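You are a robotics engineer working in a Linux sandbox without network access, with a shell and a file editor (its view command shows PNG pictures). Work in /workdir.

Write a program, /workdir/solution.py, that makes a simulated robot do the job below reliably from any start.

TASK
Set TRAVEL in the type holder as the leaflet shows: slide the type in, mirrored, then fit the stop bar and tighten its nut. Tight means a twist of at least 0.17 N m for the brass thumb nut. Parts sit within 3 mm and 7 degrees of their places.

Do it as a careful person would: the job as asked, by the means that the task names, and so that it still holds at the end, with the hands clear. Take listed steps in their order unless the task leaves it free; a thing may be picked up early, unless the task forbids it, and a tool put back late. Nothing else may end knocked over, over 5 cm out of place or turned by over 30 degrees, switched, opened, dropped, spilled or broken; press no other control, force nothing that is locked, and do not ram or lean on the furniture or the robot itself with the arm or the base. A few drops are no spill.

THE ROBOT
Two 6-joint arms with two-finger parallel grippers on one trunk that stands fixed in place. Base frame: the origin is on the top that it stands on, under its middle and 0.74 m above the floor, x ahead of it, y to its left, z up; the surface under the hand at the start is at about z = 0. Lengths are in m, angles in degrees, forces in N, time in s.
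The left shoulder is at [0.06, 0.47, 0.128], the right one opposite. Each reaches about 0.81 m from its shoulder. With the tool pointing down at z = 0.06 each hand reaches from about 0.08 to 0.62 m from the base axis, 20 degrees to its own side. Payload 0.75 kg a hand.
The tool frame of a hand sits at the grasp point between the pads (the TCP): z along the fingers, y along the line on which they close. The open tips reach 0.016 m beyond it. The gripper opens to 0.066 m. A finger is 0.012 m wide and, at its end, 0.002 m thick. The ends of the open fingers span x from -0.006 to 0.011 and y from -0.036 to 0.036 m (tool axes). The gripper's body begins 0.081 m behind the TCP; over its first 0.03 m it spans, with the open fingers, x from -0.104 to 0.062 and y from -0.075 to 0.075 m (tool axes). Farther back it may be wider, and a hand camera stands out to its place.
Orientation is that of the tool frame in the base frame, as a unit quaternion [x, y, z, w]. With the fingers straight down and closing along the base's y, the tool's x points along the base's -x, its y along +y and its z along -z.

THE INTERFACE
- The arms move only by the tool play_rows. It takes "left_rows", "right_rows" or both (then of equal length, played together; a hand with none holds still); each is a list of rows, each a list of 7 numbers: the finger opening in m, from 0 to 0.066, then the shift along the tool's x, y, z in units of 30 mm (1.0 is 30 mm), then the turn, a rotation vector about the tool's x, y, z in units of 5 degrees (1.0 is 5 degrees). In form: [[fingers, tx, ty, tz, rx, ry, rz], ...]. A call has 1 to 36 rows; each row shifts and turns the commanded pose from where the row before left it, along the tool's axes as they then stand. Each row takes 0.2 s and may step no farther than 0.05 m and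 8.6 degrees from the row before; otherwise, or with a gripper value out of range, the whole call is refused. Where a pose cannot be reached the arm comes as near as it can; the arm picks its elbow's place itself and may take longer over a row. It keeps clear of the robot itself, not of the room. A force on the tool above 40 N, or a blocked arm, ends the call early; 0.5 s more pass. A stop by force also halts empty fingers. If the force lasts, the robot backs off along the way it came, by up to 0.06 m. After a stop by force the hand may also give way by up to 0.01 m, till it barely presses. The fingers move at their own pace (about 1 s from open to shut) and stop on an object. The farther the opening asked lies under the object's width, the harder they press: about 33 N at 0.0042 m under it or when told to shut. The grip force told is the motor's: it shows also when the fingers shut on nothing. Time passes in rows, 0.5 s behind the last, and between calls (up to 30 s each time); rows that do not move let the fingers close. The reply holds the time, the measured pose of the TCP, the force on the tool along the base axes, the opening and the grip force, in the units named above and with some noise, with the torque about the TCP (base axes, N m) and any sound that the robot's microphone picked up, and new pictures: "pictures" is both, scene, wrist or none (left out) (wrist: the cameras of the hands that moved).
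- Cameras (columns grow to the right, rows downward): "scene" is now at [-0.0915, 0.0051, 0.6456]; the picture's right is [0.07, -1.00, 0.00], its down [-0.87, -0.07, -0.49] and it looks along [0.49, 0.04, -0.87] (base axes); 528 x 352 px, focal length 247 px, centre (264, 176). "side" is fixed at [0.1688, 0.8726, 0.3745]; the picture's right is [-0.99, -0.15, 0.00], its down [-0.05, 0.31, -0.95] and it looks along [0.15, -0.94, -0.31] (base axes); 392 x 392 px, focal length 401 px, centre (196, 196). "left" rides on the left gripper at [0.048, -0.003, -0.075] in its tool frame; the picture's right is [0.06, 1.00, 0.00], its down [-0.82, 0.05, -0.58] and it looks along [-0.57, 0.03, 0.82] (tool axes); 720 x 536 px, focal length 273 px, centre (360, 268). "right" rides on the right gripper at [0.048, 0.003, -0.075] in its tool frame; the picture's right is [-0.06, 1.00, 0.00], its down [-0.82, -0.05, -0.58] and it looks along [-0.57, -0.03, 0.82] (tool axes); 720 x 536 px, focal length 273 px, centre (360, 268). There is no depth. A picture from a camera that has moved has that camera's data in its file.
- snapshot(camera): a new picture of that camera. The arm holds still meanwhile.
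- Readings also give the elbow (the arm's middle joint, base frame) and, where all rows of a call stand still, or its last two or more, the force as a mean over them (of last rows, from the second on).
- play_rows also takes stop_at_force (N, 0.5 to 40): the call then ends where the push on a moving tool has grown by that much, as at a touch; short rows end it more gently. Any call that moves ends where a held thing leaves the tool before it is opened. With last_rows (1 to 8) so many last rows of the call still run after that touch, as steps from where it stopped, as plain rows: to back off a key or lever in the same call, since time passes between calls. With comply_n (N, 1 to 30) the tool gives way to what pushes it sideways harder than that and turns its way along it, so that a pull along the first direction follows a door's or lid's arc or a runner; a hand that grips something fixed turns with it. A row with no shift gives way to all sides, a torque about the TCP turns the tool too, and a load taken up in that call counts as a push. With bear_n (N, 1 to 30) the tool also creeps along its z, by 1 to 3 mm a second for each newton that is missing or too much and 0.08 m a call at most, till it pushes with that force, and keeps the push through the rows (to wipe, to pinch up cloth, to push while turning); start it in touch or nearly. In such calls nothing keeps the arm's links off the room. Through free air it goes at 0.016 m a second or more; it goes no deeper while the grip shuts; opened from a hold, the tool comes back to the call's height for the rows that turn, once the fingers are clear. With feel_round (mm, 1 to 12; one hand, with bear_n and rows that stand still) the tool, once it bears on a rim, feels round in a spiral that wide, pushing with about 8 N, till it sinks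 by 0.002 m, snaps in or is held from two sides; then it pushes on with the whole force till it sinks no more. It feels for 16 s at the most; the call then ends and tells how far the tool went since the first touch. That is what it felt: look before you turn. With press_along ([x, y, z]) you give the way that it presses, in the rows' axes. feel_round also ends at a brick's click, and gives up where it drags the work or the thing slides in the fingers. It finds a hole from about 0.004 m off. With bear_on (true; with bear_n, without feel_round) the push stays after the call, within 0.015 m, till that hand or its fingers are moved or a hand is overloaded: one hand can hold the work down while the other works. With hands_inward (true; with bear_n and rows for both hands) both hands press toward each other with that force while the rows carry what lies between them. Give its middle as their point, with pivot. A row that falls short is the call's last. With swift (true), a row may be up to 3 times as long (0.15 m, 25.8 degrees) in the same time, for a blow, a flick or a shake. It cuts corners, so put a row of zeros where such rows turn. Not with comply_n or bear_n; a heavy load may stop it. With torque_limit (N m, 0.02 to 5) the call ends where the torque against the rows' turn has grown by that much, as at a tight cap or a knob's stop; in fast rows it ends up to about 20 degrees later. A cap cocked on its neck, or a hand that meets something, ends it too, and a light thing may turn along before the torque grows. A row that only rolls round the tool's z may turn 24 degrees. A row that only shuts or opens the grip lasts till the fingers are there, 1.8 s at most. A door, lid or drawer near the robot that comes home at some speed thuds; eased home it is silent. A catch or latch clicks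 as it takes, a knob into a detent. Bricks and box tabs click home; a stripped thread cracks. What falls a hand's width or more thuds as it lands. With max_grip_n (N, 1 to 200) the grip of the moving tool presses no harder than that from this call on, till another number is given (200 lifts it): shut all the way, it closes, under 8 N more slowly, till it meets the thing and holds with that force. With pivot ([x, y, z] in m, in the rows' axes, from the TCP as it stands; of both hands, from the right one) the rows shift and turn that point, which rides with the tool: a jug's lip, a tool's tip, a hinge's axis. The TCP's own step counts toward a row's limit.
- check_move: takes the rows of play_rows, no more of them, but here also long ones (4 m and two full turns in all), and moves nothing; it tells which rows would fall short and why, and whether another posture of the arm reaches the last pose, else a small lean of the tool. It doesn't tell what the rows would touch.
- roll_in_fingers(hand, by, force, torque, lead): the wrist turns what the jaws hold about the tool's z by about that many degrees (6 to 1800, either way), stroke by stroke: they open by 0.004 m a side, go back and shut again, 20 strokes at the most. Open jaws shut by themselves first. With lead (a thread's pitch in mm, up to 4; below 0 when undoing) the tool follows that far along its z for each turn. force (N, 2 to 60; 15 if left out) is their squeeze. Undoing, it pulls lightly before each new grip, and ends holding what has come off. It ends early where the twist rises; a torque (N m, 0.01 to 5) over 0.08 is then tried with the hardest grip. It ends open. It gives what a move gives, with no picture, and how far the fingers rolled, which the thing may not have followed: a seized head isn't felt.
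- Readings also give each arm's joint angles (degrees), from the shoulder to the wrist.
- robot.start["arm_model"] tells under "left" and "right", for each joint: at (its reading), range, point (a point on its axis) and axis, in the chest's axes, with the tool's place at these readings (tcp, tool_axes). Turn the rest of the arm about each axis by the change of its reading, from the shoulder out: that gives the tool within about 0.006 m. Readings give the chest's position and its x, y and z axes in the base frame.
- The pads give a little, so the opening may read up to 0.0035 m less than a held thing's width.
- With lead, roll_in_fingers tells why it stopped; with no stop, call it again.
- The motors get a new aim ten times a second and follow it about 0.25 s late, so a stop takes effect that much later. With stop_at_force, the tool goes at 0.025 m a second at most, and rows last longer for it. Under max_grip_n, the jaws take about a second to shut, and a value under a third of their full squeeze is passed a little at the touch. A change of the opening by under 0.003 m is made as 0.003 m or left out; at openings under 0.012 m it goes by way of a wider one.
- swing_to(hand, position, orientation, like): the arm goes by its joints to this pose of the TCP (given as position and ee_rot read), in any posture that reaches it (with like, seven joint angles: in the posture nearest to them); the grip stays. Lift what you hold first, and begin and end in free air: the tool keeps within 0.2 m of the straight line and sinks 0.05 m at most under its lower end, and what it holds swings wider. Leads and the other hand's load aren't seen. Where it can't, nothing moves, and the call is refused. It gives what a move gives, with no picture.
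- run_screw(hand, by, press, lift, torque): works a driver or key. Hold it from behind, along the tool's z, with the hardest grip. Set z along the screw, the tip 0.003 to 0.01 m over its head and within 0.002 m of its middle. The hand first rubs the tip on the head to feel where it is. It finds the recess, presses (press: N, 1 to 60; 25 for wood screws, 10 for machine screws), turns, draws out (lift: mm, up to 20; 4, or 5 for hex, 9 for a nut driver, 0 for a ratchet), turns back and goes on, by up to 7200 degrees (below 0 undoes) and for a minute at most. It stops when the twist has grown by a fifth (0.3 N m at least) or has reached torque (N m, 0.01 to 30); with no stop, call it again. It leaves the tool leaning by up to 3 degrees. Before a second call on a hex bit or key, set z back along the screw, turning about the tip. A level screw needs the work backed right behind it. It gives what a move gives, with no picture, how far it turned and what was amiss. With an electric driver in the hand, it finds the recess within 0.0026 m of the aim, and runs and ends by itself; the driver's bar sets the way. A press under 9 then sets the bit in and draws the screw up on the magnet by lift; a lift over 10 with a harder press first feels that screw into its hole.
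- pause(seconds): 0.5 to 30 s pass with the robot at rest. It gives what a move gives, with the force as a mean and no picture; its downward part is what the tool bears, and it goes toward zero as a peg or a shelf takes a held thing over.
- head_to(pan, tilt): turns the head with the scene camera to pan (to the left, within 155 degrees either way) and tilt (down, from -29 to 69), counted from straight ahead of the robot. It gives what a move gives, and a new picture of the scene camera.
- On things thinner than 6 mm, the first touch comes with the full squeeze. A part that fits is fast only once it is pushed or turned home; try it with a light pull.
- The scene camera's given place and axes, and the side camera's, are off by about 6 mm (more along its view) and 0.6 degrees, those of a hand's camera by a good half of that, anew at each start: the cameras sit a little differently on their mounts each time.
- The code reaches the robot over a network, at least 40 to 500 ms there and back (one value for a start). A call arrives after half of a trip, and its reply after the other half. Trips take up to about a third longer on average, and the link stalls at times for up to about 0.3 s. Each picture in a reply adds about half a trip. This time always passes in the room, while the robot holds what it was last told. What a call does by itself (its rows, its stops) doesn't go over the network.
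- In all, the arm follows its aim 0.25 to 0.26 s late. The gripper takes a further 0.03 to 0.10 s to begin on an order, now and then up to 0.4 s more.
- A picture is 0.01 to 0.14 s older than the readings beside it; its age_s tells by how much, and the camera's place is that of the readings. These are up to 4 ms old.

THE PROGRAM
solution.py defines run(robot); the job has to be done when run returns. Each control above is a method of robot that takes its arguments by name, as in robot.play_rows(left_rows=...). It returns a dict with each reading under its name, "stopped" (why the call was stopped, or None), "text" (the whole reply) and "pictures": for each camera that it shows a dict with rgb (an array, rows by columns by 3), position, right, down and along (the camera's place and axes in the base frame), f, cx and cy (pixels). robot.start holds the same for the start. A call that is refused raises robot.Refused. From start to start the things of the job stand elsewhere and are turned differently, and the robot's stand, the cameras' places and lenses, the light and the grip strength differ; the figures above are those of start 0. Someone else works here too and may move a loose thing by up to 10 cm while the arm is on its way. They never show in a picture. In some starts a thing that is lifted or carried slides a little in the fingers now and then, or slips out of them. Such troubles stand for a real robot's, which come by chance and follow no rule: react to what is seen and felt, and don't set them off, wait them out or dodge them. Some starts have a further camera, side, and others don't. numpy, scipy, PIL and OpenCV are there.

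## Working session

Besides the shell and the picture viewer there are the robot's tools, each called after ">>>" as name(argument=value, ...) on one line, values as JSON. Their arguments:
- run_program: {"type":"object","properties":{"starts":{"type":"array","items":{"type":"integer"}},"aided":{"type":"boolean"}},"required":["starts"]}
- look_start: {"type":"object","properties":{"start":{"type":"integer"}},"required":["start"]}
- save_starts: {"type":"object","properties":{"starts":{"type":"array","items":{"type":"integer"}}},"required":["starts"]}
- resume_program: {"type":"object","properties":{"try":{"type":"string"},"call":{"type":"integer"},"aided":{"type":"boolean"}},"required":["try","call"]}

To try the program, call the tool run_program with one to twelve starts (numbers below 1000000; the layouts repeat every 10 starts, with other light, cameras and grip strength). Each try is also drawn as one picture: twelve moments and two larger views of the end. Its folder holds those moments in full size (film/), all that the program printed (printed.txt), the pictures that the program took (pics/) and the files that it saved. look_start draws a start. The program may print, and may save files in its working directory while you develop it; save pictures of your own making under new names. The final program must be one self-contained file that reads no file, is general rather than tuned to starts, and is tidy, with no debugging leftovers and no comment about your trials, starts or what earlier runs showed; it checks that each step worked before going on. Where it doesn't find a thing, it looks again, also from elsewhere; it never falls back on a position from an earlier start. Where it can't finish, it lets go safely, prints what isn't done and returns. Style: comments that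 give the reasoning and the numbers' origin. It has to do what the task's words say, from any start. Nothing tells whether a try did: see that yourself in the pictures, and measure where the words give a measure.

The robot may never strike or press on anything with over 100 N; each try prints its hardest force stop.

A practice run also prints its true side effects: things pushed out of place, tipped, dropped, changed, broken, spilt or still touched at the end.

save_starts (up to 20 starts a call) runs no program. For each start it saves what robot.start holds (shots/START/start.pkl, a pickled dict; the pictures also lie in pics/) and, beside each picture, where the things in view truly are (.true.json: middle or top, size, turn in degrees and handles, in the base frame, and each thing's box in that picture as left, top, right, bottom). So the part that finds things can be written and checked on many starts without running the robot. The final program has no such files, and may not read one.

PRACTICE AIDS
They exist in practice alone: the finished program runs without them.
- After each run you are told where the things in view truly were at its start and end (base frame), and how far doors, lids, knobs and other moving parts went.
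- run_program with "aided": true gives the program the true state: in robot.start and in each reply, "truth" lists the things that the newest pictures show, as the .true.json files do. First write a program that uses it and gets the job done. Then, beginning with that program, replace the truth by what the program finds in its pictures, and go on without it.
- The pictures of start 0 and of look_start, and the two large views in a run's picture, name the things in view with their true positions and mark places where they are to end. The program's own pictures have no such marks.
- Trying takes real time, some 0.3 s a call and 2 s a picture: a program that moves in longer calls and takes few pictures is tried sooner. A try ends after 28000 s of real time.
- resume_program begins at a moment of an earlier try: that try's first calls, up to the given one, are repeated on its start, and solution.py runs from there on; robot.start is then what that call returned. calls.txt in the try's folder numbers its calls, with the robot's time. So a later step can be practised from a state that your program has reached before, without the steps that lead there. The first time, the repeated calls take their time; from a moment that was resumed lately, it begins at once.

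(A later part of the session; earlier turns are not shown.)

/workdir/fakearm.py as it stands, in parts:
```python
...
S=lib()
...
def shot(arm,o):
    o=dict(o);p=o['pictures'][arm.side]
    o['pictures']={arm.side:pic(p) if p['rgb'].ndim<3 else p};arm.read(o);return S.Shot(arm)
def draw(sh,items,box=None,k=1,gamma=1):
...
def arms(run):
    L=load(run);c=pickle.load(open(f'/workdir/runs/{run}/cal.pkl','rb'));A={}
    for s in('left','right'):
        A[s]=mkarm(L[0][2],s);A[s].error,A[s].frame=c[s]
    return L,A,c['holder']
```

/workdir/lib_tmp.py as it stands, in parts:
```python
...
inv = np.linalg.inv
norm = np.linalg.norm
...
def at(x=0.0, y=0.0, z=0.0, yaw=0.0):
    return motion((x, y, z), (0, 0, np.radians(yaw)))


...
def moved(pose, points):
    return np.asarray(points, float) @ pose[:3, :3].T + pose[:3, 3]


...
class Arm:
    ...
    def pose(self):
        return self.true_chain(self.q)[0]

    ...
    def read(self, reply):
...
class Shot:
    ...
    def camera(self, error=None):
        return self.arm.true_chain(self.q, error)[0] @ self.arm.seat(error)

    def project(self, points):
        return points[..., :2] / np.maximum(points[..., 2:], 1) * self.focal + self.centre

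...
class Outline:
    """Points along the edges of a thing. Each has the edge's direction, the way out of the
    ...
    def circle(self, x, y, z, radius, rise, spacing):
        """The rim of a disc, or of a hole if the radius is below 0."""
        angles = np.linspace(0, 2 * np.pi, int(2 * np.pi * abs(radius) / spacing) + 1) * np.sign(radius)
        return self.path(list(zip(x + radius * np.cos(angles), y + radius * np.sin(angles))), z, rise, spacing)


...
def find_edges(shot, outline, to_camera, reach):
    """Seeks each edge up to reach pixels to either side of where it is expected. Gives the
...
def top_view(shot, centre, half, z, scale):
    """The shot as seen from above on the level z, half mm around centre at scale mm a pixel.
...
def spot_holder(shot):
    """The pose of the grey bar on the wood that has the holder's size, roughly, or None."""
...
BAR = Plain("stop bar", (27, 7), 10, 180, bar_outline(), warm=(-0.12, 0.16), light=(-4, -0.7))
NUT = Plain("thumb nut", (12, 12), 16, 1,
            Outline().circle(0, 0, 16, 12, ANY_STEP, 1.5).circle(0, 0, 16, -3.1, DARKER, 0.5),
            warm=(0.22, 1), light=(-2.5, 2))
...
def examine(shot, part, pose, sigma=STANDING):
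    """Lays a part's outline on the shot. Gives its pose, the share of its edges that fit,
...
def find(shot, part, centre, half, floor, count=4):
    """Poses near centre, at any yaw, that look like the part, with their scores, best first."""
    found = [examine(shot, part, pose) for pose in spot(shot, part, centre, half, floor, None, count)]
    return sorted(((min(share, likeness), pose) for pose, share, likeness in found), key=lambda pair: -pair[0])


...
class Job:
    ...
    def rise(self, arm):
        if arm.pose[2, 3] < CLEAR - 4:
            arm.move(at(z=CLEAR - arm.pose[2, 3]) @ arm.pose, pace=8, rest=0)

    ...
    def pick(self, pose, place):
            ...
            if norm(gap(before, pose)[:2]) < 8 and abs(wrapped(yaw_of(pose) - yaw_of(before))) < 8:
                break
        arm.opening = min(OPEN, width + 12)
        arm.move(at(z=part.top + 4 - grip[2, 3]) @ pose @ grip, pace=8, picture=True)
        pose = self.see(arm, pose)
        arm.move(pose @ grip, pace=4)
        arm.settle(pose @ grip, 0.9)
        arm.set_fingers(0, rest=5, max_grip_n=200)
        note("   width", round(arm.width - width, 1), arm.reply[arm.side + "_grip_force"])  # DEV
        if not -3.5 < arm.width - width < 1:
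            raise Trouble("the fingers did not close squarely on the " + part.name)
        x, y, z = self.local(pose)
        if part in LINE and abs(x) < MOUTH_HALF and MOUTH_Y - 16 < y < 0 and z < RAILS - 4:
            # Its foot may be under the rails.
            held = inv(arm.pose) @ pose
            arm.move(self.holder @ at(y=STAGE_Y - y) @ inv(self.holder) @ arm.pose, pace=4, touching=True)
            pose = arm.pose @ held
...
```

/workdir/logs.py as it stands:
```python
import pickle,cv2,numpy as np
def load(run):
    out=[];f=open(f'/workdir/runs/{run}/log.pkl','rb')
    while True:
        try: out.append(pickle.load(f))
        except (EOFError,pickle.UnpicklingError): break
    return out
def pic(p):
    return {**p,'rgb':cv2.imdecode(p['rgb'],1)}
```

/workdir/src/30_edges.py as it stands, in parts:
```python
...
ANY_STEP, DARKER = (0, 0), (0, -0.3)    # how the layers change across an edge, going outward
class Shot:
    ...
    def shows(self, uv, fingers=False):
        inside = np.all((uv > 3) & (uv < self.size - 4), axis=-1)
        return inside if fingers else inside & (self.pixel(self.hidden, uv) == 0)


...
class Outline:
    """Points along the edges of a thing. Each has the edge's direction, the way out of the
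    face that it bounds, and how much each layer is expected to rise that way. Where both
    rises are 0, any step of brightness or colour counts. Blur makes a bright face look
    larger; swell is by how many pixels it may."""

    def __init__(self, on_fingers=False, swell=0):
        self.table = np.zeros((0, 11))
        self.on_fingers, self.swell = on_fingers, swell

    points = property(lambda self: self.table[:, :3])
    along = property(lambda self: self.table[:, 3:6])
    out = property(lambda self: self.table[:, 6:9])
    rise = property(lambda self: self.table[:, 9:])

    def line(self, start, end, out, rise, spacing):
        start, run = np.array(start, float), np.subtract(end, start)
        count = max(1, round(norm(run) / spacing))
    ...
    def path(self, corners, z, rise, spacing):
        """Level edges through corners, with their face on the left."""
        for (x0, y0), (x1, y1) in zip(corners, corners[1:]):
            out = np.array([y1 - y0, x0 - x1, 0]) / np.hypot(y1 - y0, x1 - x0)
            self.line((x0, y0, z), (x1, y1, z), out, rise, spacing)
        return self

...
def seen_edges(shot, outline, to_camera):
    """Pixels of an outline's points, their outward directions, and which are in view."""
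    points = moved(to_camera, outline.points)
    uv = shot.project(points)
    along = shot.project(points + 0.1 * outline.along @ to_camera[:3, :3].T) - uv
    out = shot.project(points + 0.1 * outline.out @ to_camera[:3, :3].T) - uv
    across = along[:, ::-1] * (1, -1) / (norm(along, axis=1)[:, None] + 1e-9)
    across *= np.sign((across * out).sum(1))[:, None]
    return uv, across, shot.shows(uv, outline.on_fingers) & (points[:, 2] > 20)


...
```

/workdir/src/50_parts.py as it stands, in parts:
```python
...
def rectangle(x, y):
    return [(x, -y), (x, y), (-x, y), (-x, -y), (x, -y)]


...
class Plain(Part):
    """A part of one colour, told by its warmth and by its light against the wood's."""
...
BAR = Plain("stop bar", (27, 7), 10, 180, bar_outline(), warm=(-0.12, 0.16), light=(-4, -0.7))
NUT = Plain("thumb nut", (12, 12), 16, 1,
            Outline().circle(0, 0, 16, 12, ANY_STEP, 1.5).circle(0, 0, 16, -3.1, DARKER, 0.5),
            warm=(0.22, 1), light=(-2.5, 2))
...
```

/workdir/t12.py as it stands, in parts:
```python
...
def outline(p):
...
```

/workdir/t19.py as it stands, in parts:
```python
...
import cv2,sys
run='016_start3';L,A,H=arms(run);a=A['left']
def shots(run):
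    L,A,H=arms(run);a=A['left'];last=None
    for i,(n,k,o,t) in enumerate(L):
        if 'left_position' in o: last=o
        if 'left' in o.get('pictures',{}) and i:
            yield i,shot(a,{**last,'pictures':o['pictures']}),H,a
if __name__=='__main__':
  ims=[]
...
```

```bash
cd /workdir && grep -h "track thumb nut\|look.*thumb nut\|found thumb" runs/019_start[12]/printed.txt runs/018_start3/printed.txt | cut -c1-200; grep -h "stroke\|tighten" runs/019_start2/printed.txt runs/018_start3/printed.txt | cut -c1-200
```

```text
  27 found thumb nut [348.4  -99.36   6.27] 0 1.0
 392    look right thumb nut [-0.3  -0.05 -2.62] 0.0 1.0
 393       track thumb nut [-0.03  0.09 -0.95] [-0.02 -0.08 -0.  ] 0.99
 398       track thumb nut [-0.06 -0.37 -0.14] [-0.   -0.96 -0.  ] 1.0
  27 found thumb nut [336.02 -77.91   6.19] 0 1.0
 356    look right thumb nut [-0.99 -0.37 -3.34] 0.0 0.98
 357       track thumb nut [ 0.03  0.07 -1.08] [-0.07 -0.04  0.  ] 0.94
 361       track thumb nut [-0.54  0.63 -0.62] [ 0.76 -0.46  0.01] 1.0
 377 found thumb nut [321.55  76.21  13.18] 0 0.81
 378    look left thumb nut [-0.01  0.6  -0.6 ] 0.0 0.89
 379       track thumb nut [ 0.06 -0.19 -0.47] [0.02 0.06 0.  ] 0.85
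 385       track thumb nut [-1.24 -0.34  2.29] [-1.24  1.22  0.03] 0.89
 386       track thumb nut [-0.86  0.09  0.71] [ 0.56  2.16 -0.  ] 0.97
 398       track thumb nut [-0.81  0.17 -0.11] [-0.05 -0.   -0.  ] 0.82
 410       track thumb nut [ 0.17  0.32 -0.88] [-0.03 -0.    0.  ] 0.84
 416       track thumb nut [ 0.18 -0.43  0.26] [-0.04  0.02  0.  ] 0.84
 428       track thumb nut [-0.08  0.21  0.59] [-0.02  0.01 -0.  ] 0.86
 442       track thumb nut [-0.04 -0.75  1.59] [-0.04  0.02  0.  ] 0.75
 451       track thumb nut [-0.06  1.03 -0.26] [-0.05  0.02 -0.  ] 0.9
 457       track thumb nut [-0.1   0.09  2.21] [-0.05  0.05  0.  ] 0.77
 485       track thumb nut [ 0.01 -0.29  0.79] [-0.04  0.01 -0.  ] 0.85
 495       track thumb nut [0.08 0.07 1.12] [-0.03 -0.02  0.  ] 0.9
 506       track thumb nut [ 0.18 -0.34  1.03] [-0.02 -0.    0.  ] 0.81
 511       track thumb nut [-0.12  0.43  0.24] [-0.06  0.03 -0.  ] 0.85
 539       track thumb nut [-0.71  1.    0.94] [-0.02  0.   -0.  ] 0.89
 550       track thumb nut [-0.25  0.36 -0.71] [-0.04  0.03  0.  ] 0.78
  24    look left thumb nut [-0.03  2.19  2.52] -0.0 0.92
  25       track thumb nut [-0.16  0.29 -0.78] [0.03 0.07 0.  ] 0.88
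  31       track thumb nut [ 0.91 -0.62 -1.34] [-0.51  1.67  0.02] 0.96
  32       track thumb nut [ 0.28  0.14 -0.32] [ 0.53 -0.18 -0.  ] 0.97
  47       track thumb nut [ 0.08  0.06 -0.66] [-0.06  0.03  0.  ] 0.89
  58       track thumb nut [-0.12  0.01 -1.07] [-0.04  0.04 -0.  ] 0.86
  66       track thumb nut [-0.18 -0.12 -0.79] [-0.07  0.02  0.  ] 0.92
  73       track thumb nut [ 0.09  0.04 -0.69] [-0.02  0.05 -0.  ] 0.89
  81       track thumb nut [ 0.04 -0.21 -0.61] [-0.03  0.06  0.  ] 0.86
  88       track thumb nut [-0.    0.26 -0.94] [-0.03  0.04 -0.  ] 0.9
  96       track thumb nut [ 0.05 -0.05 -0.96] [-0.04  0.02 -0.  ] 0.89
 104       track thumb nut [-0.25  0.24 -0.89] [-0.04  0.03 -0.  ] 0.86
 114       track thumb nut [-0.99 -0.39  1.55] [-0.04  0.07  0.  ] 0.81
 407    stroke 37.0 36.9 True 180 0.1 24.400000000000002 [ 19.4 -42.4  43.4] None
 414    stroke 36.3 35.4 False 66 -0.07 23.2 [ 19.15 -42.76  43.41] stopped in row 13 (left hand): the torque grew by the amount asked; the commanded pose is now the measured one
 426    stroke 35.6 35.9 False 43 -0.06 24.400000000000002 [ 18.7  -42.49  41.77] stopped in row 18 (left hand): the torque grew by the amount asked; the commanded pose is now the measured one
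 439    stroke 34.9 35.5 True -180 0.04 23.2 [ 21.28 -42.72  41.7 ] None
 448    stroke 34.2 35.8 True -179 0.08 23.2 [ 18.83 -41.86  41.7 ] None
 455    stroke 33.5 33.2 False 44 -0.04 24.400000000000002 [ 19.24 -42.58  40.05] stopped in row 18 (left hand): the torque grew by the amount asked; the commanded pose is now the measured one
 483    tighten [0.03 0.03 0.06 0.08 0.05] [ 0.    0.   -0.03  0.    0.01  0.03 -0.    0.02  0.04 -0.04  0.02 -0.    0.01 -0.    0.05  0.01  0.05  0.03  0.02  0.  ] 0.038 23.2 None
 492    stroke 32.8 33.6 True 180 0.06 23.2 [ 18.56 -42.54  39.9 ] None
 503    stroke 32.1 33.2 True -179 0.07 23.2 [ 18.26 -42.92  40.9 ] None
 509    stroke 31.4 32.4 False 13 -0.07 24.400000000000002 [ 17.42 -43.02  39.79] stopped in row 24 (left hand): the torque grew by the amount asked; the commanded pose is now the measured one
 537    tighten [ 0.    0.03  0.04 -0.01  0.04] [0.   0.   0.04 0.06 0.03 0.05 0.06 0.05 0.04 0.07 0.07 0.04 0.08 0.07 0.01 0.06 0.06 0.03 0.08 0.06] 0.064 24.0 None
 547    stroke 31.0 31.9 True -179 0.06 23.2 [ 20.97 -42.5   39.71] None
 575    tighten [0.03 0.06 0.04 0.03 0.05] [ 0.    0.   -0.    0.03  0.    0.02  0.04  0.07  0.1   0.09  0.1   0.2   0.16  0.12  0.04  0.07  0.07  0.23  0.23  0.34] 0.265 22.8 None
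  55    stroke 37.0 36.3 True 180 0.04 23.2 [ 21.04 -42.95  42.79] None
  63    stroke 36.3 35.2 True 180 0.07 23.400000000000002 [ 20.36 -42.91  42.28] None
  70    stroke 35.6 34.8 True 180 0.05 23.2 [ 16.47 -42.81  41.83] None
  78    stroke 34.9 34.2 True 180 0.03 23.400000000000002 [ 20.09 -42.74  42.28] None
  85    stroke 34.2 33.6 True 180 0.02 24.299999999999997 [ 18.58 -42.54  40.72] None
  93    stroke 33.5 32.6 True 180 0.01 23.400000000000002 [ 18.64 -42.79  40.83] None
 101    stroke 32.8 31.8 True 180 0.04 23.400000000000002 [ 18.24 -42.86  41.1 ] None
 112    stroke 32.1 31.2 False -23 -0.04 23.400000000000002 [ 18.95 -42.69  42.06] stopped in row 28 (left hand): the torque grew by the amount asked; the commanded pose is now the measured one
 128    tighten [0.06 0.06 0.02 0.05 0.07] [0.   0.   0.21 0.2  0.25 0.34 0.24] 0.274 23.599999999999998 None
```

```bash
cd /workdir && cat > n1.py <<'EOF'
from fakearm import *
import cv2
def shots(run,side):
    L,A,H=arms(run);a=A[side];last=None
    for i,(n,k,o,t) in enumerate(L):
        if 'left_position' in o: last=o
        if side in o.get('pictures',{}) and i:
            yield i,shot(a,{**last,'pictures':o['pictures']}),H,a
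if __name__=='__main__':
  ims=[]
  for run,want in (('019_start1',(407,)),('019_start2',(373,378,385,442,457,550)),('019_start0',(391,464,418))):
    for i,sh,H,a in shots(run,'left'):
        if i not in want: continue
        P=np.linalg.inv(H)@a.pose
        onl=P[1,3]<-70
        c=(H@S.at(0 if onl else 19,-100 if onl else -43))[:2,3]
        if i==391: c=np.array([335.2,55.7])
        fl=13 if (onl or i==391) else P[2,3]-8
        f=S.find(sh,S.NUT,c,8,fl);print(run,i,P[:3,3],[(round(s,2),p[:3,3]) for s,p in f])
        N=np.linalg.inv(sh.camera())@f[0][1]
        c=sh.project(S.moved(N,[0,0,12]))
        idx,uv,ac,shown=S.find_edges(sh,S.NUT.outline,N,2)
        im=draw(sh,[],(c[0]-56,c[1]-56,c[0]+56,c[1]+56),3,.8)[:330,:330]
        im2=draw(sh,[(S.NUT.outline.points[shown],N)],(c[0]-56,c[1]-56,c[0]+56,c[1]+56),3,.8)[:330,:330]
        ims.append(np.vstack([im,im2]))
  cv2.imwrite('v/a.png',np.vstack([np.hstack(ims[:5]),np.hstack(ims[5:10])]))
EOF
python n1.py
```

```text
019_start1 407 [ -4.18 -99.7   62.73] [(np.float64(0.83), array([319.78,  78.41,  12.7 ])), (np.float64(0.8), array([319.25,  78.35,  13.84])), (np.float64(0.73), array([319.86,  78.31,  12.44])), (np.float64(0.44), array([317.04,  78.09,  17.51]))]
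019_start2 373 [  -4.09 -100.81   63.77] [(np.float64(0.8), array([319.42,  76.42,  16.96])), (np.float64(0.77), array([321.72,  76.42,  12.47])), (np.float64(0.76), array([321.65,  76.42,  12.61])), (np.float64(0.66), array([318.91,  76.43,  17.8 ]))]
019_start2 378 [  -3.4  -102.68   61.09] [(np.float64(0.89), array([321.55,  76.8 ,  12.55])), (np.float64(0.88), array([321.52,  76.81,  12.63])), (np.float64(0.84), array([321.37,  76.83,  12.95])), (np.float64(0.64), array([318.95,  76.74,  17.45]))]
019_start2 385 [ 19.26 -45.56  58.78] [(np.float64(0.9), array([340.42, 134.62,  53.45]))]
019_start2 442 [ 19.03 -47.35  42.67] [(np.float64(0.75), array([341.14, 133.17,  35.84])), (np.float64(0.31), array([341.12, 130.85,  33.45])), (0, array([338.19, 131.6 ,  34.67]))]
019_start2 457 [ 20.25 -45.63  39.92] [(np.float64(0.78), array([341.06, 134.37,  33.06])), (np.float64(0.23), array([338.16, 132.56,  34.43])), (0, array([334.19, 130.1 ,  31.92])), (0, array([342.69, 132.1 ,  31.92]))]
019_start2 550 [ 18.8  -44.82  40.44] [(np.float64(0.8), array([339.88, 135.41,  30.81])), (np.float64(0.32), array([335.9 , 132.41,  35.76])), (np.float64(0.22), array([340.71, 132.65,  33.22]))]
019_start0 391 [  5.81 -80.44  62.62] [(np.float64(0.82), array([334.88,  55.7 ,  14.62])), (np.float64(0.8), array([335.32,  55.83,  13.58])), (np.float64(0.55), array([335.89,  55.97,  12.36])), (np.float64(0.41), array([333.22,  55.54,  16.62]))]
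019_start0 418 [ 19.33 -44.88  44.04] [(np.float64(0.97), array([347.77,  93.81,  35.32])), (np.float64(0.25), array([348.3 ,  90.36,  35.64])), (0, array([344.97,  92.38,  36.04]))]
019_start0 464 [ 19.88 -44.18  40.01] [(np.float64(0.81), array([346.95,  93.52,  33.28])), (np.float64(0.33), array([344.69,  91.52,  34.  ]))]
```

View /workdir/v/a.png

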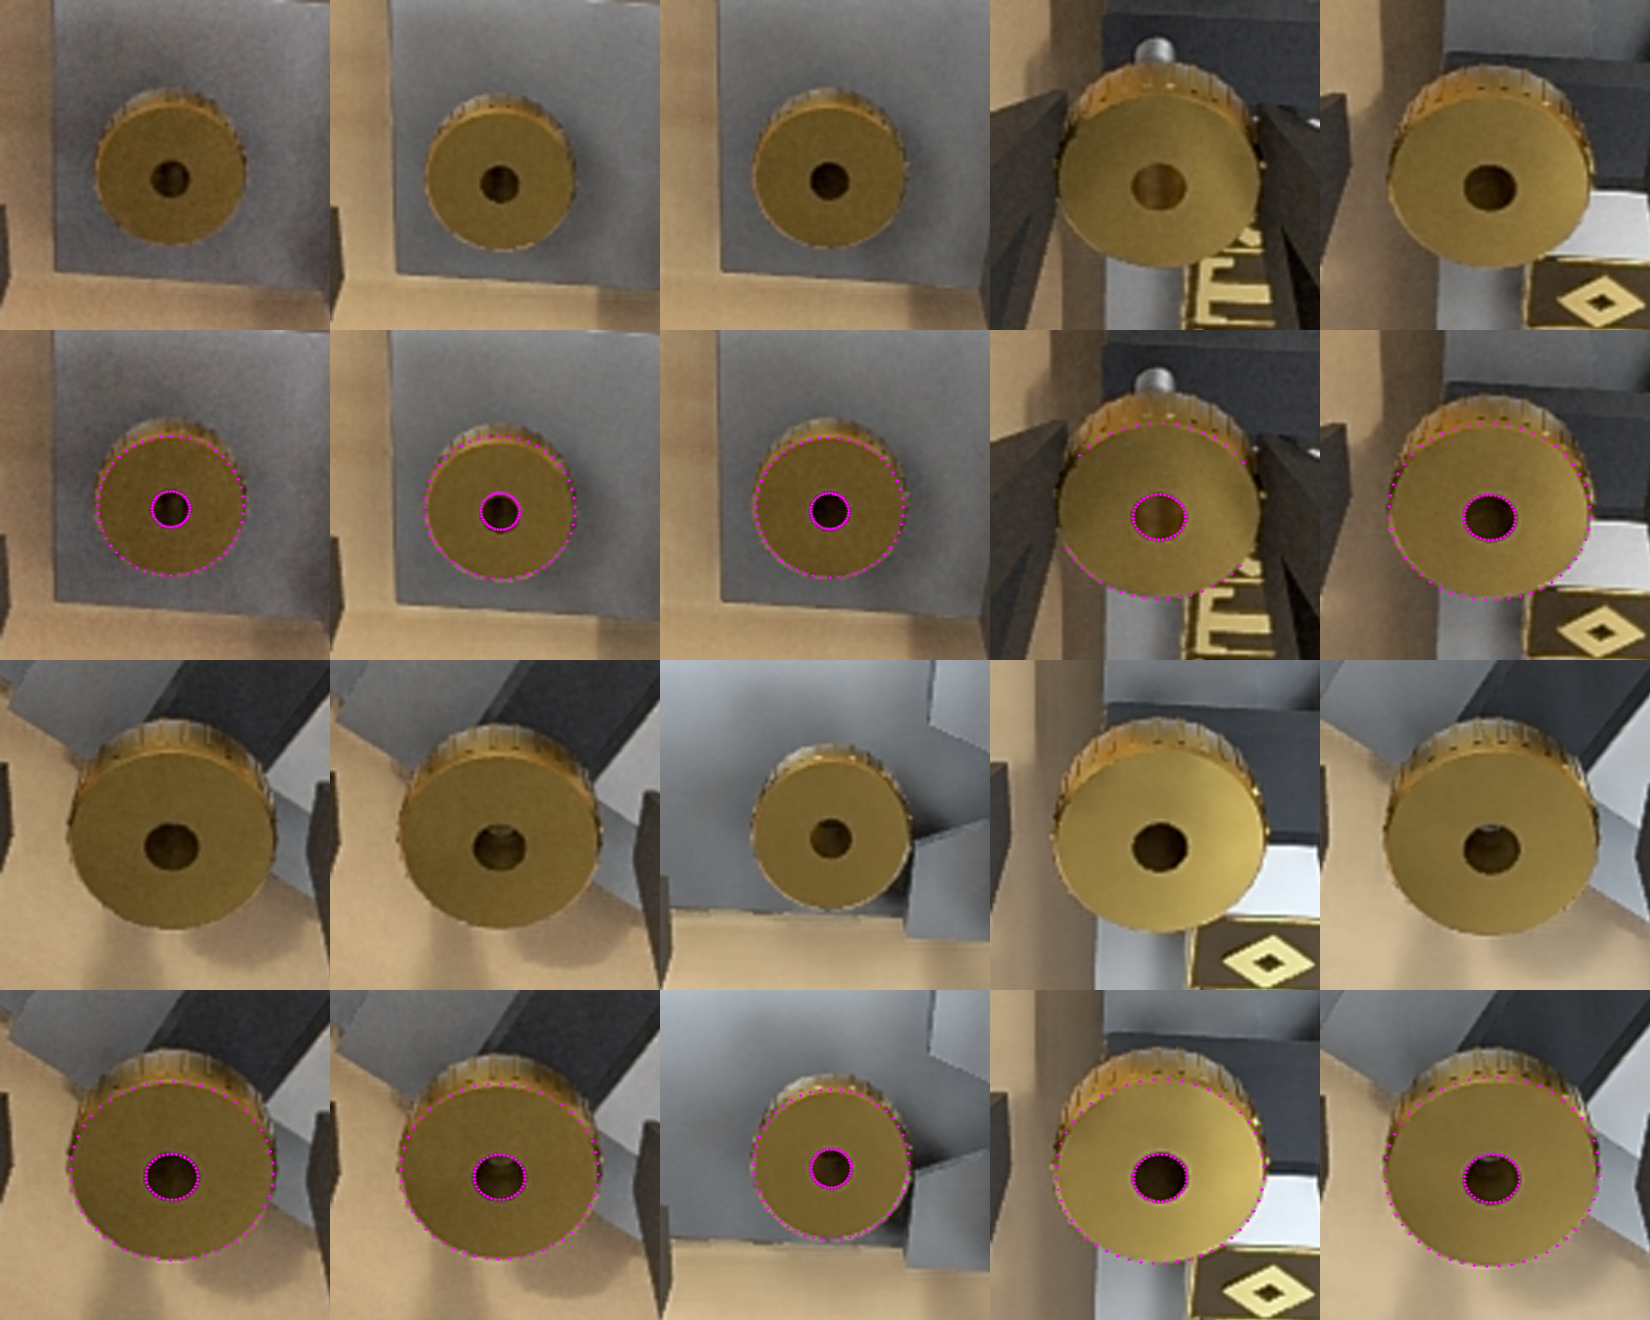

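```bash
cd /workdir && cat > n2.py <<'EOF'
from n1 import *
import re,pickle
items=[]
for run in ('019_start0','019_start1','019_start2','018_start3','017_start3','016_start3'):
    txt=open(f'runs/{run}/printed.txt').read()
    want={int(m.group(1)) for m in re.finditer(r'^ *(\d+) +(?:track thumb nut|look \w+ thumb nut|TROUBLE the thumb nut is not)',txt,re.M)}
    for side in('left','right'):
        for i,sh,H,a in shots(run,side):
            if i not in want: continue
            P=np.linalg.inv(H)@a.pose
            held=sh.width<27
            if np.hypot(P[0,3]-19,P[1,3]+43)<8 and not held: kind,fl='stud',min(37,P[2,3]-7.5)
            elif held: kind,fl='held',P[2,3]-8
            elif abs(P[0,3])<25 and P[1,3]>-120: kind,fl='land',13
            else: kind,fl='tray',4
            f=S.find(sh,S.NUT,a.pose[:2,3],12,fl)
            if f: items.append((run,i,kind,fl,sh,f[0][1],H))
print(len(items))
old=S.seen_edges
def variant(r,z,cut,hole=3.1):
    o=S.Outline().circle(0,0,z,r,S.ANY_STEP,1.0).circle(0,0,16,-hole,S.DARKER,0.5);S.NUT.outline=o
    def se(shot,outline,M):
        uv,ac,shown=old(shot,outline,M)
        p=S.moved(M,outline.points);out=outline.out@M[:3,:3].T
        near=-(p*out).sum(1)/np.linalg.norm(p,axis=1)
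        return uv,ac,shown&((near<cut)|outline.rise.any(1))
    S.seen_edges=se;R={}
    for run,i,kind,fl,sh,p,H in items:
        p=p.copy();g=p.copy()
        # slide along the view ray to the nominal floor
        c=sh.camera()[:3,3];top=p[:3,3]+[0,0,16];g[:3,3]=c+(top-c)*(fl+16-c[2])/(top[2]-c[2])-[0,0,16]
        q,share,like=S.examine(sh,S.NUT,g,S.HANGING if kind=='held' else S.STANDING)
        R.setdefault(kind,[]).append([share,q[2,3]-fl,*(S.moved(np.linalg.inv(H),q[:3,3])[:2]-(19,-43))])
    print(r,z,cut,hole)
    for k,v in R.items():
        v=np.array(v);print('   ',k,len(v),'share min %.2f mean %.2f'%(v[:,0].min(),v[:,0].mean()),'dz %.2f +- %.2f'%(v[:,1].mean(),v[:,1].std()),*(['xy',v[:,2:].mean(0),v[:,2:].std(0)] if k=='stud' else []))
for v in ((12,16,9),(11.6,16,9),(12,16,0.1),(12,15.4,0.1),(12,15.4,0),(12,15.4,0.2),(12,15,0.1),(12,15.4,-0.1),(12,15.4,0.1,3.0)): variant(*v)
EOF
python n2.py
```

```text
70
12 16 9 3.1
    land 6 share min 0.73 mean 0.81 dz 0.36 +- 1.19
    held 11 share min 0.85 mean 0.93 dz -0.46 +- 1.62
    stud 43 share min 0.71 mean 0.83 dz -1.03 +- 1.11 xy [ 0.5  -0.23] [0.69 1.14]
    tray 10 share min 0.82 mean 0.93 dz -0.32 +- 1.77
11.6 16 9 3.1
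    land 6 share min 0.74 mean 0.79 dz 2.85 +- 0.63
    held 11 share min 0.89 mean 0.94 dz 1.17 +- 1.68
    stud 43 share min 0.75 mean 0.85 dz 1.13 +- 1.05 xy [ 0.4  -1.32] [0.8  1.03]
    tray 10 share min 0.83 mean 0.93 dz 2.68 +- 2.02
12 16 0.1 3.1
    land 6 share min 0.89 mean 0.91 dz 0.61 +- 0.41
    held 11 share min 0.88 mean 0.96 dz 0.42 +- 1.61
    stud 43 share min 0.86 mean 0.92 dz -0.56 +- 1.01 xy [ 0.52 -0.55] [0.65 1.04]
    tray 10 share min 0.92 mean 0.98 dz -0.40 +- 1.32
12 15.4 0.1 3.1
    land 6 share min 0.91 mean 0.94 dz 2.09 +- 0.21
    held 11 share min 0.94 mean 0.98 dz 1.21 +- 1.67
    stud 43 share min 0.85 mean 0.90 dz 0.96 +- 1.03 xy [ 0.44 -1.26] [0.77 1.02]
    tray 10 share min 0.93 mean 0.98 dz 1.04 +- 1.24
12 15.4 0 3.1
    land 6 share min 0.94 mean 0.98 dz 1.69 +- 0.11
    held 11 share min 0.94 mean 0.98 dz 1.21 +- 1.67
    stud 43 share min 0.88 mean 0.94 dz 0.91 +- 1.00 xy [ 0.46 -1.25] [0.73 1.01]
    tray 10 share min 0.95 mean 0.99 dz 1.01 +- 1.02
12 15.4 0.2 3.1
    land 6 share min 0.85 mean 0.89 dz 2.73 +- 0.51
    held 11 share min 0.91 mean 0.97 dz 1.14 +- 1.69
    stud 43 share min 0.79 mean 0.86 dz 0.98 +- 1.02 xy [ 0.43 -1.26] [0.79 1.04]
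    tray 10 share min 0.90 mean 0.96 dz 0.97 +- 1.48
12 15 0.1 3.1
    land 6 share min 0.90 mean 0.93 dz 3.07 +- 0.29
    held 11 share min 0.95 mean 0.98 dz 1.50 +- 1.50
    stud 43 share min 0.84 mean 0.91 dz 1.92 +- 1.00 xy [ 0.4 -1.7] [0.86 1.02]
    tray 10 share min 0.83 mean 0.95 dz 2.03 +- 1.15
12 15.4 -0.1 3.1
    land 6 share min 0.97 mean 0.99 dz 1.38 +- 0.27
    held 11 share min 0.94 mean 0.98 dz 1.21 +- 1.67
    stud 43 share min 0.90 mean 0.97 dz 0.86 +- 0.96 xy [ 0.48 -1.22] [0.7 1. ]
    tray 10 share min 1.00 mean 1.00 dz 1.00 +- 0.89
12 15.4 0.1 3.0
    land 6 share min 0.91 mean 0.94 dz 2.61 +- 0.22
    held 11 share min 0.92 mean 0.97 dz 2.05 +- 1.73
    stud 43 share min 0.84 mean 0.90 dz 1.28 +- 1.00 xy [ 0.42 -1.46] [0.82 1.05]
    tray 10 share min 0.94 mean 0.98 dz 1.34 +- 1.26
```

```bash
cd /workdir && grep -h "track stop bar" runs/019_start[012]/printed.txt runs/018_start3/printed.txt runs/017_start3/printed.txt| cut -c1-200; cat > n3.py <<'EOF'
from n1 import *
ims=[]
for run,side,want in (('019_start0','right',(330,347)),('019_start0','left',(359,369))):
    for i,sh,H,a in shots(run,side):
        if i not in want: continue
        P=np.linalg.inv(H)@a.pose
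        fl=21 if i==369 else P[2,3]-5.5
        f=S.find(sh,S.BAR,a.pose[:2,3],8,fl);print(run,i,P[:3,3],[(round(s,2),p[:3,3]) for s,p in f])
        N=np.linalg.inv(sh.camera())@f[0][1]
        c=sh.project(S.moved(N,[0,0,10]))
        idx,uv,ac,shown=S.find_edges(sh,S.BAR.outline,N,2)
        b=(c[0]-105,c[1]-105,c[0]+105,c[1]+105)
        im=draw(sh,[],b,2,.6)[:410,:410]
        im2=draw(sh,[(S.BAR.outline.points[idx],N)],b,2,.6)[:410,:410]
        ims.append(np.vstack([im,im2]))
cv2.imwrite('v/a.png',np.hstack(ims))
EOF
python n3.py
```

```text
 321       track stop bar [-0.09 -0.05  0.18] [0.   0.05 0.08] 1.0
 330       track stop bar [-2.11 -0.68 -1.2 ] [ 1.48 -1.36  0.35] 0.67
 343       track stop bar [ 0.13 -0.32 -0.14] [0.01 0.12 0.1 ] 1.0
 347       track stop bar [ 0.33 -0.46 -0.44] [ 0.15 -0.23 -0.1 ] 0.99
 355       track stop bar [-0.12  0.06 -0.22] [-0.04 -0.04  0.  ] 0.99
 359       track stop bar [ 0.26 -0.24  0.16] [-0.43 -0.18  0.13] 0.85
 360       track stop bar [-0.1   0.37  0.44] [ 0.66  0.17 -0.1 ] 0.9
 369       track stop bar [ 0.17 -0.23 -0.59] [-0.    0.08  0.21] 0.79
 350       track stop bar [-0.17  0.25 -0.12] [-0.05  0.13  0.01] 1.0
 361       track stop bar [ 1.21 -1.01 -0.05] [-0.51 -0.52  0.07] 0.91
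 371       track stop bar [ 0.12  0.14 -0.04] [ 0.01 -0.03 -0.11] 0.98
 375       track stop bar [0.36 0.34 0.4 ] [-0.15  0.22 -0.16] 0.91
 376       track stop bar [0.05 0.1  0.11] [ 0.41 -0.53  0.35] 0.84
 390       track stop bar [ 0.74 -0.4  -0.86] [-0.01  0.07  0.02] 0.85
 319       track stop bar [-0.33 -0.1  -0.02] [-0.    0.09  0.04] 0.98
 323       track stop bar [ 1.35  0.06 -1.25] [-0.5  -0.6  -0.08] 0.93
 335       track stop bar [0.06 0.21 0.07] [ 0.   -0.05  0.2 ] 0.97
 339       track stop bar [ 0.69 -0.05  0.16] [0.34 0.24 0.02] 0.87
 340       track stop bar [-0.12  0.19  0.34] [-0.07  1.06 -0.61] 0.92
 354       track stop bar [ 0.78  0.26 -0.92] [0.   0.09 0.65] 0.75
   4       track stop bar [0.04 0.15 0.26] [-0.07 -0.01  0.07] 1.0
   8       track stop bar [-0.36 -0.41 -0.11] [-0.08  0.41 -0.21] 0.9
   9       track stop bar [-0.05  0.12  0.24] [ 0.04  0.53 -0.33] 0.9
  23       track stop bar [ 0.54 -0.05 -0.33] [0.01 0.1  0.47] 0.91
   4       track stop bar [0.05 0.15 0.2 ] [-0.07 -0.    0.05] 1.0
   8       track stop bar [-0.06 -0.06  0.38] [ 0.07  0.55 -0.48] 0.94
   9       track stop bar [-0.01  0.25  0.33] [ 0.38  0.03 -0.  ] 0.94
  23       track stop bar [0.14 0.05 0.05] [0.   0.06 0.43] 0.88
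019_start0 330 [   3.18 -100.39   61.02] [(np.float64(0.51), array([328.76,  34.55,  56.11])), (np.float64(0.43), array([331.07,  30.51,  55.47])), (np.float64(0.4), array([336.02,  32.91,  54.91])), (np.float64(0.36), array([324.59,  32.89,  55.23]))]
019_start0 347 [  0.77 -99.64  62.14] [(np.float64(0.98), array([328.75,  37.26,  56.37])), (np.float64(0.38), array([323.72,  38.02,  56.36])), (np.float64(0.36), array([333.73,  36.54,  57.51]))]
019_start0 359 [  1.87 -42.14  61.55] [(np.float64(0.85), array([329.29,  94.76,  57.1 ])), (np.float64(0.6), array([326.78,  94.73,  57.08])), (np.float64(0.58), array([332.14,  94.92,  56.78])), (np.float64(0.57), array([335.64,  94.96,  56.74]))]
019_start0 369 [  1.91 -43.94  63.14] [(np.float64(0.79), array([329.46,  94.08,  20.41])), (np.float64(0.62), array([333.78,  94.14,  20.26])), (np.float64(0.5), array([323.29,  93.98,  20.72])), (np.float64(0.45), array([329.71,  96.28,  19.21]))]
```

View /workdir/v/a.png

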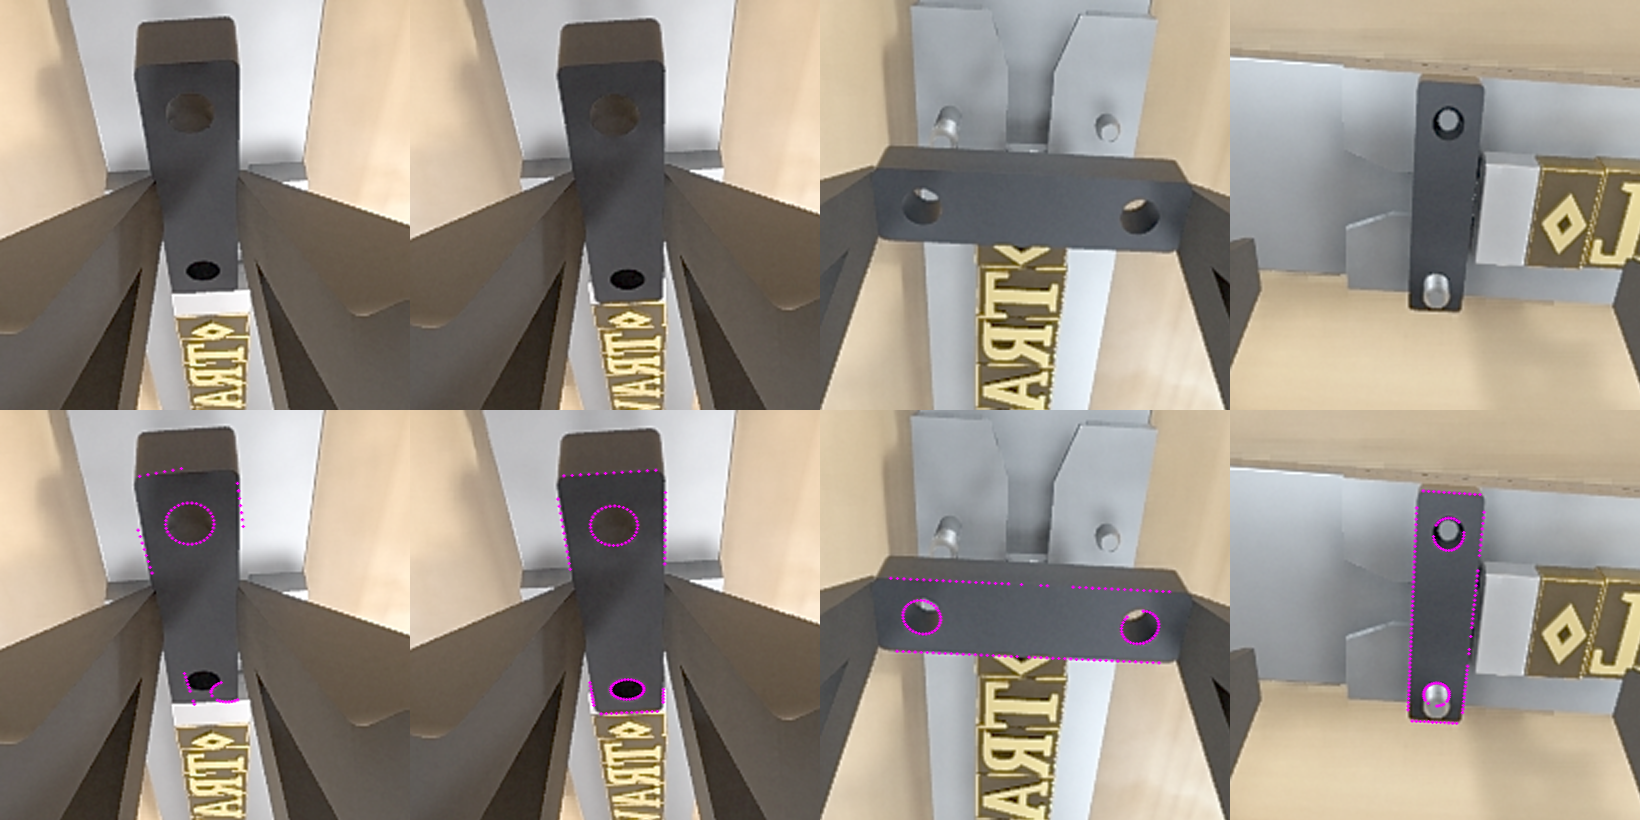

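```bash
cd /workdir && python - <<'EOF'
import re
p='src/30_edges.py';s=open(p).read()
s=s.replace('''    rises are 0, any step of brightness or colour counts. Blur makes a bright face look
    larger; swell is by how many pixels it may."""

    def __init__(self, on_fingers=False, swell=0):
        self.table = np.zeros((0, 11))
        self.on_fingers, self.swell = on_fingers, swell
''','''    rises are 0, any step of brightness or colour counts; with far_only, such an edge is left
    out if its wall shows. Blur makes a bright face look larger; swell is by how many pixels it may."""

    def __init__(self, on_fingers=False, far_only=False, swell=0):
        self.table = np.zeros((0, 11))
        self.on_fingers, self.far_only, self.swell = on_fingers, far_only, swell
''')
s=s.replace('''    out = shot.project(points + 0.1 * outline.out @ to_camera[:3, :3].T) - uv
    across = along[:, ::-1] * (1, -1) / (norm(along, axis=1)[:, None] + 1e-9)
    across *= np.sign((across * out).sum(1))[:, None]
    return uv, across, shot.shows(uv, outline.on_fingers) & (points[:, 2] > 20)
''','''    out = outline.out @ to_camera[:3, :3].T
    across = along[:, ::-1] * (1, -1) / (norm(along, axis=1)[:, None] + 1e-9)
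    across *= np.sign((across * (shot.project(points + 0.1 * out) - uv)).sum(1))[:, None]
    shown = shot.shows(uv, outline.on_fingers) & (points[:, 2] > 20)
    if outline.far_only:
        shown &= ((out * points).sum(1) > 0) | outline.rise.any(1)
    return uv, across, shown
''')
open(p,'w').write(s)
p='src/50_parts.py';s=open(p).read()
s=s.replace('''NUT = Plain("thumb nut", (12, 12), 16, 1,
            Outline().circle(0, 0, 16, 12, ANY_STEP, 1.5).circle(0, 0, 16, -3.1, DARKER, 0.5),''','''NUT = Plain("thumb nut", (12, 12), 16, 1,    # its chamfer and knurl blur the near half of the rim
            Outline(far_only=True).circle(0, 0, 16, 12, ANY_STEP, 1).circle(0, 0, 16, -3.1, DARKER, 0.5),''')
open(p,'w').write(s)
EOF
cat > n4.py <<'EOF'
from n1 import *
import re
items=[]
for run in ('019_start0','019_start1','019_start2','018_start3','017_start3','016_start3'):
    txt=open(f'runs/{run}/printed.txt').read()
    want={int(m.group(1)) for m in re.finditer(r'^ *(\d+) +(?:track stop bar|look \w+ stop bar)',txt,re.M)}
    for side in('left','right'):
        for i,sh,H,a in shots(run,side):
            if i not in want: continue
            P=np.linalg.inv(H)@a.pose
            held=sh.width<56 and a.reply[side+'_grip_force']>5
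            if np.hypot(P[0,3],P[1,3]+43)<8 and not held: kind,fl='seat',21
            elif held: kind,fl='held'+side,P[2,3]-5.5
            elif abs(P[0,3])<25 and P[1,3]>-120: kind,fl='land',13
            else: kind,fl='tray',4
            f=S.find(sh,S.BAR,a.pose[:2,3],12,fl)
            if f and f[0][0]>.6: items.append((run,i,kind,fl,sh,f[0][1],H))
def variant(sp,far):
    S.BAR.outline=S.Outline(far_only=far).path(S.rectangle(27,7),10,S.ANY_STEP,1.2).circle(19,0,10,-3.25,S.ANY_STEP,sp).circle(-19,0,10,-3.25,S.ANY_STEP,sp);R={}
    for run,i,kind,fl,sh,p,H in items:
        f=S.find(sh,S.BAR,p[:2,3],12,fl)
        q,share,like=S.examine(sh,S.BAR,p,S.HANGING if kind[:4]=='held' else S.STANDING)
        wrong=max([s for s,w in f if np.linalg.norm((w-q)[:2,3])>2]+[0])
        R.setdefault(kind,[]).append([share,q[2,3]-fl,wrong,*S.moved(np.linalg.inv(H),q[:3,3])[:2]-(0,-43)])
    print(sp,far)
    for k,v in R.items():
        v=np.array(v);print('   ',k,len(v),'share min %.2f mean %.2f'%(v[:,0].min(),v[:,0].mean()),'dz %.2f +- %.2f'%(v[:,1].mean(),v[:,1].std()),'wrong %.2f'%v[:,2].max())
for v in((.6,False),(.9,False),(1.2,False),(.6,True),(1.2,True)): variant(*v)
EOF
python n4.py
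```

```text
0.6 False
    land 6 share min 0.97 mean 0.98 dz -0.37 +- 0.37 wrong 0.71
    heldleft 10 share min 0.84 mean 0.90 dz 1.43 +- 0.60 wrong 0.71
    seat 5 share min 0.73 mean 0.83 dz -0.52 +- 0.38 wrong 0.69
    tray 12 share min 0.96 mean 0.99 dz -1.11 +- 0.40 wrong 0.64
    heldright 3 share min 0.91 mean 0.94 dz -1.30 +- 0.65 wrong 0.58
0.9 False
    land 6 share min 0.98 mean 0.99 dz -0.41 +- 0.37 wrong 0.76
    heldleft 10 share min 0.81 mean 0.90 dz 1.48 +- 0.59 wrong 0.76
    seat 5 share min 0.75 mean 0.85 dz -0.54 +- 0.33 wrong 0.71
    tray 12 share min 0.95 mean 0.99 dz -1.12 +- 0.40 wrong 0.71
    heldright 3 share min 0.91 mean 0.94 dz -1.39 +- 0.64 wrong 0.60
1.2 False
    land 6 share min 0.98 mean 0.99 dz -0.44 +- 0.36 wrong 0.75
    heldleft 10 share min 0.83 mean 0.91 dz 1.51 +- 0.60 wrong 0.79
    seat 5 share min 0.76 mean 0.87 dz -0.52 +- 0.32 wrong 0.73
    tray 12 share min 0.95 mean 0.99 dz -1.12 +- 0.39 wrong 0.75
    heldright 3 share min 0.91 mean 0.93 dz -1.46 +- 0.64 wrong 0.62
0.6 True
    land 6 share min 0.95 mean 0.97 dz -0.46 +- 0.38 wrong 0.73
    heldleft 10 share min 0.68 mean 0.85 dz 1.48 +- 0.72 wrong 0.72
    seat 5 share min 0.78 mean 0.90 dz -1.13 +- 0.40 wrong 0.80
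    tray 12 share min 0.92 mean 0.98 dz -1.14 +- 0.40 wrong 0.75
    heldright 3 share min 0.86 mean 0.94 dz -1.48 +- 0.73 wrong 0.71
1.2 True
    land 6 share min 0.98 mean 0.99 dz -0.46 +- 0.36 wrong 0.76
    heldleft 10 share min 0.71 mean 0.87 dz 1.32 +- 0.75 wrong 0.87
    seat 5 share min 0.81 mean 0.91 dz -1.04 +- 0.35 wrong 0.83
    tray 12 share min 0.91 mean 0.98 dz -1.13 +- 0.41 wrong 0.81
    heldright 3 share min 0.86 mean 0.93 dz -1.55 +- 0.75 wrong 0.71
```

```bash
cd /workdir && cat > n5.py <<'EOF'
from n1 import *
ims=[]
for run,side,want in (('019_start1','left',(409,410,411,412)),):
    for i,sh,H,a in shots(run,side):
        if i not in want: continue
        scale=3.0
        (warm,light),valid,xs,ys=S.top_view(sh,(300,100),(210,420),17,scale)
        wood=np.median(warm[valid]);steel=(warm<.5*wood)&(light>np.median(light[valid])-1.0)
        print(i,wood,a.pose[:3,3],S.spot_holder(sh))
        m=cv2.resize(np.uint8(np.where(valid,np.where(steel,255,100),0))[::-1,::-1],(400,200),interpolation=cv2.INTER_NEAREST)
        ims.append(np.vstack([cv2.resize(sh.rgb[...,::-1],(400,298)),np.dstack([m]*3)]))
cv2.imwrite('v/b.png',np.hstack(ims))
EOF
python n5.py
```

```text
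409 0.24489069 [317.77 158.17 229.84] None
410 0.24823835 [399.85 220.7  230.24] None
411 0.2576056 [280.1  280.   230.97] None
412 0.25412363 [259.44  59.53 229.51] None
```

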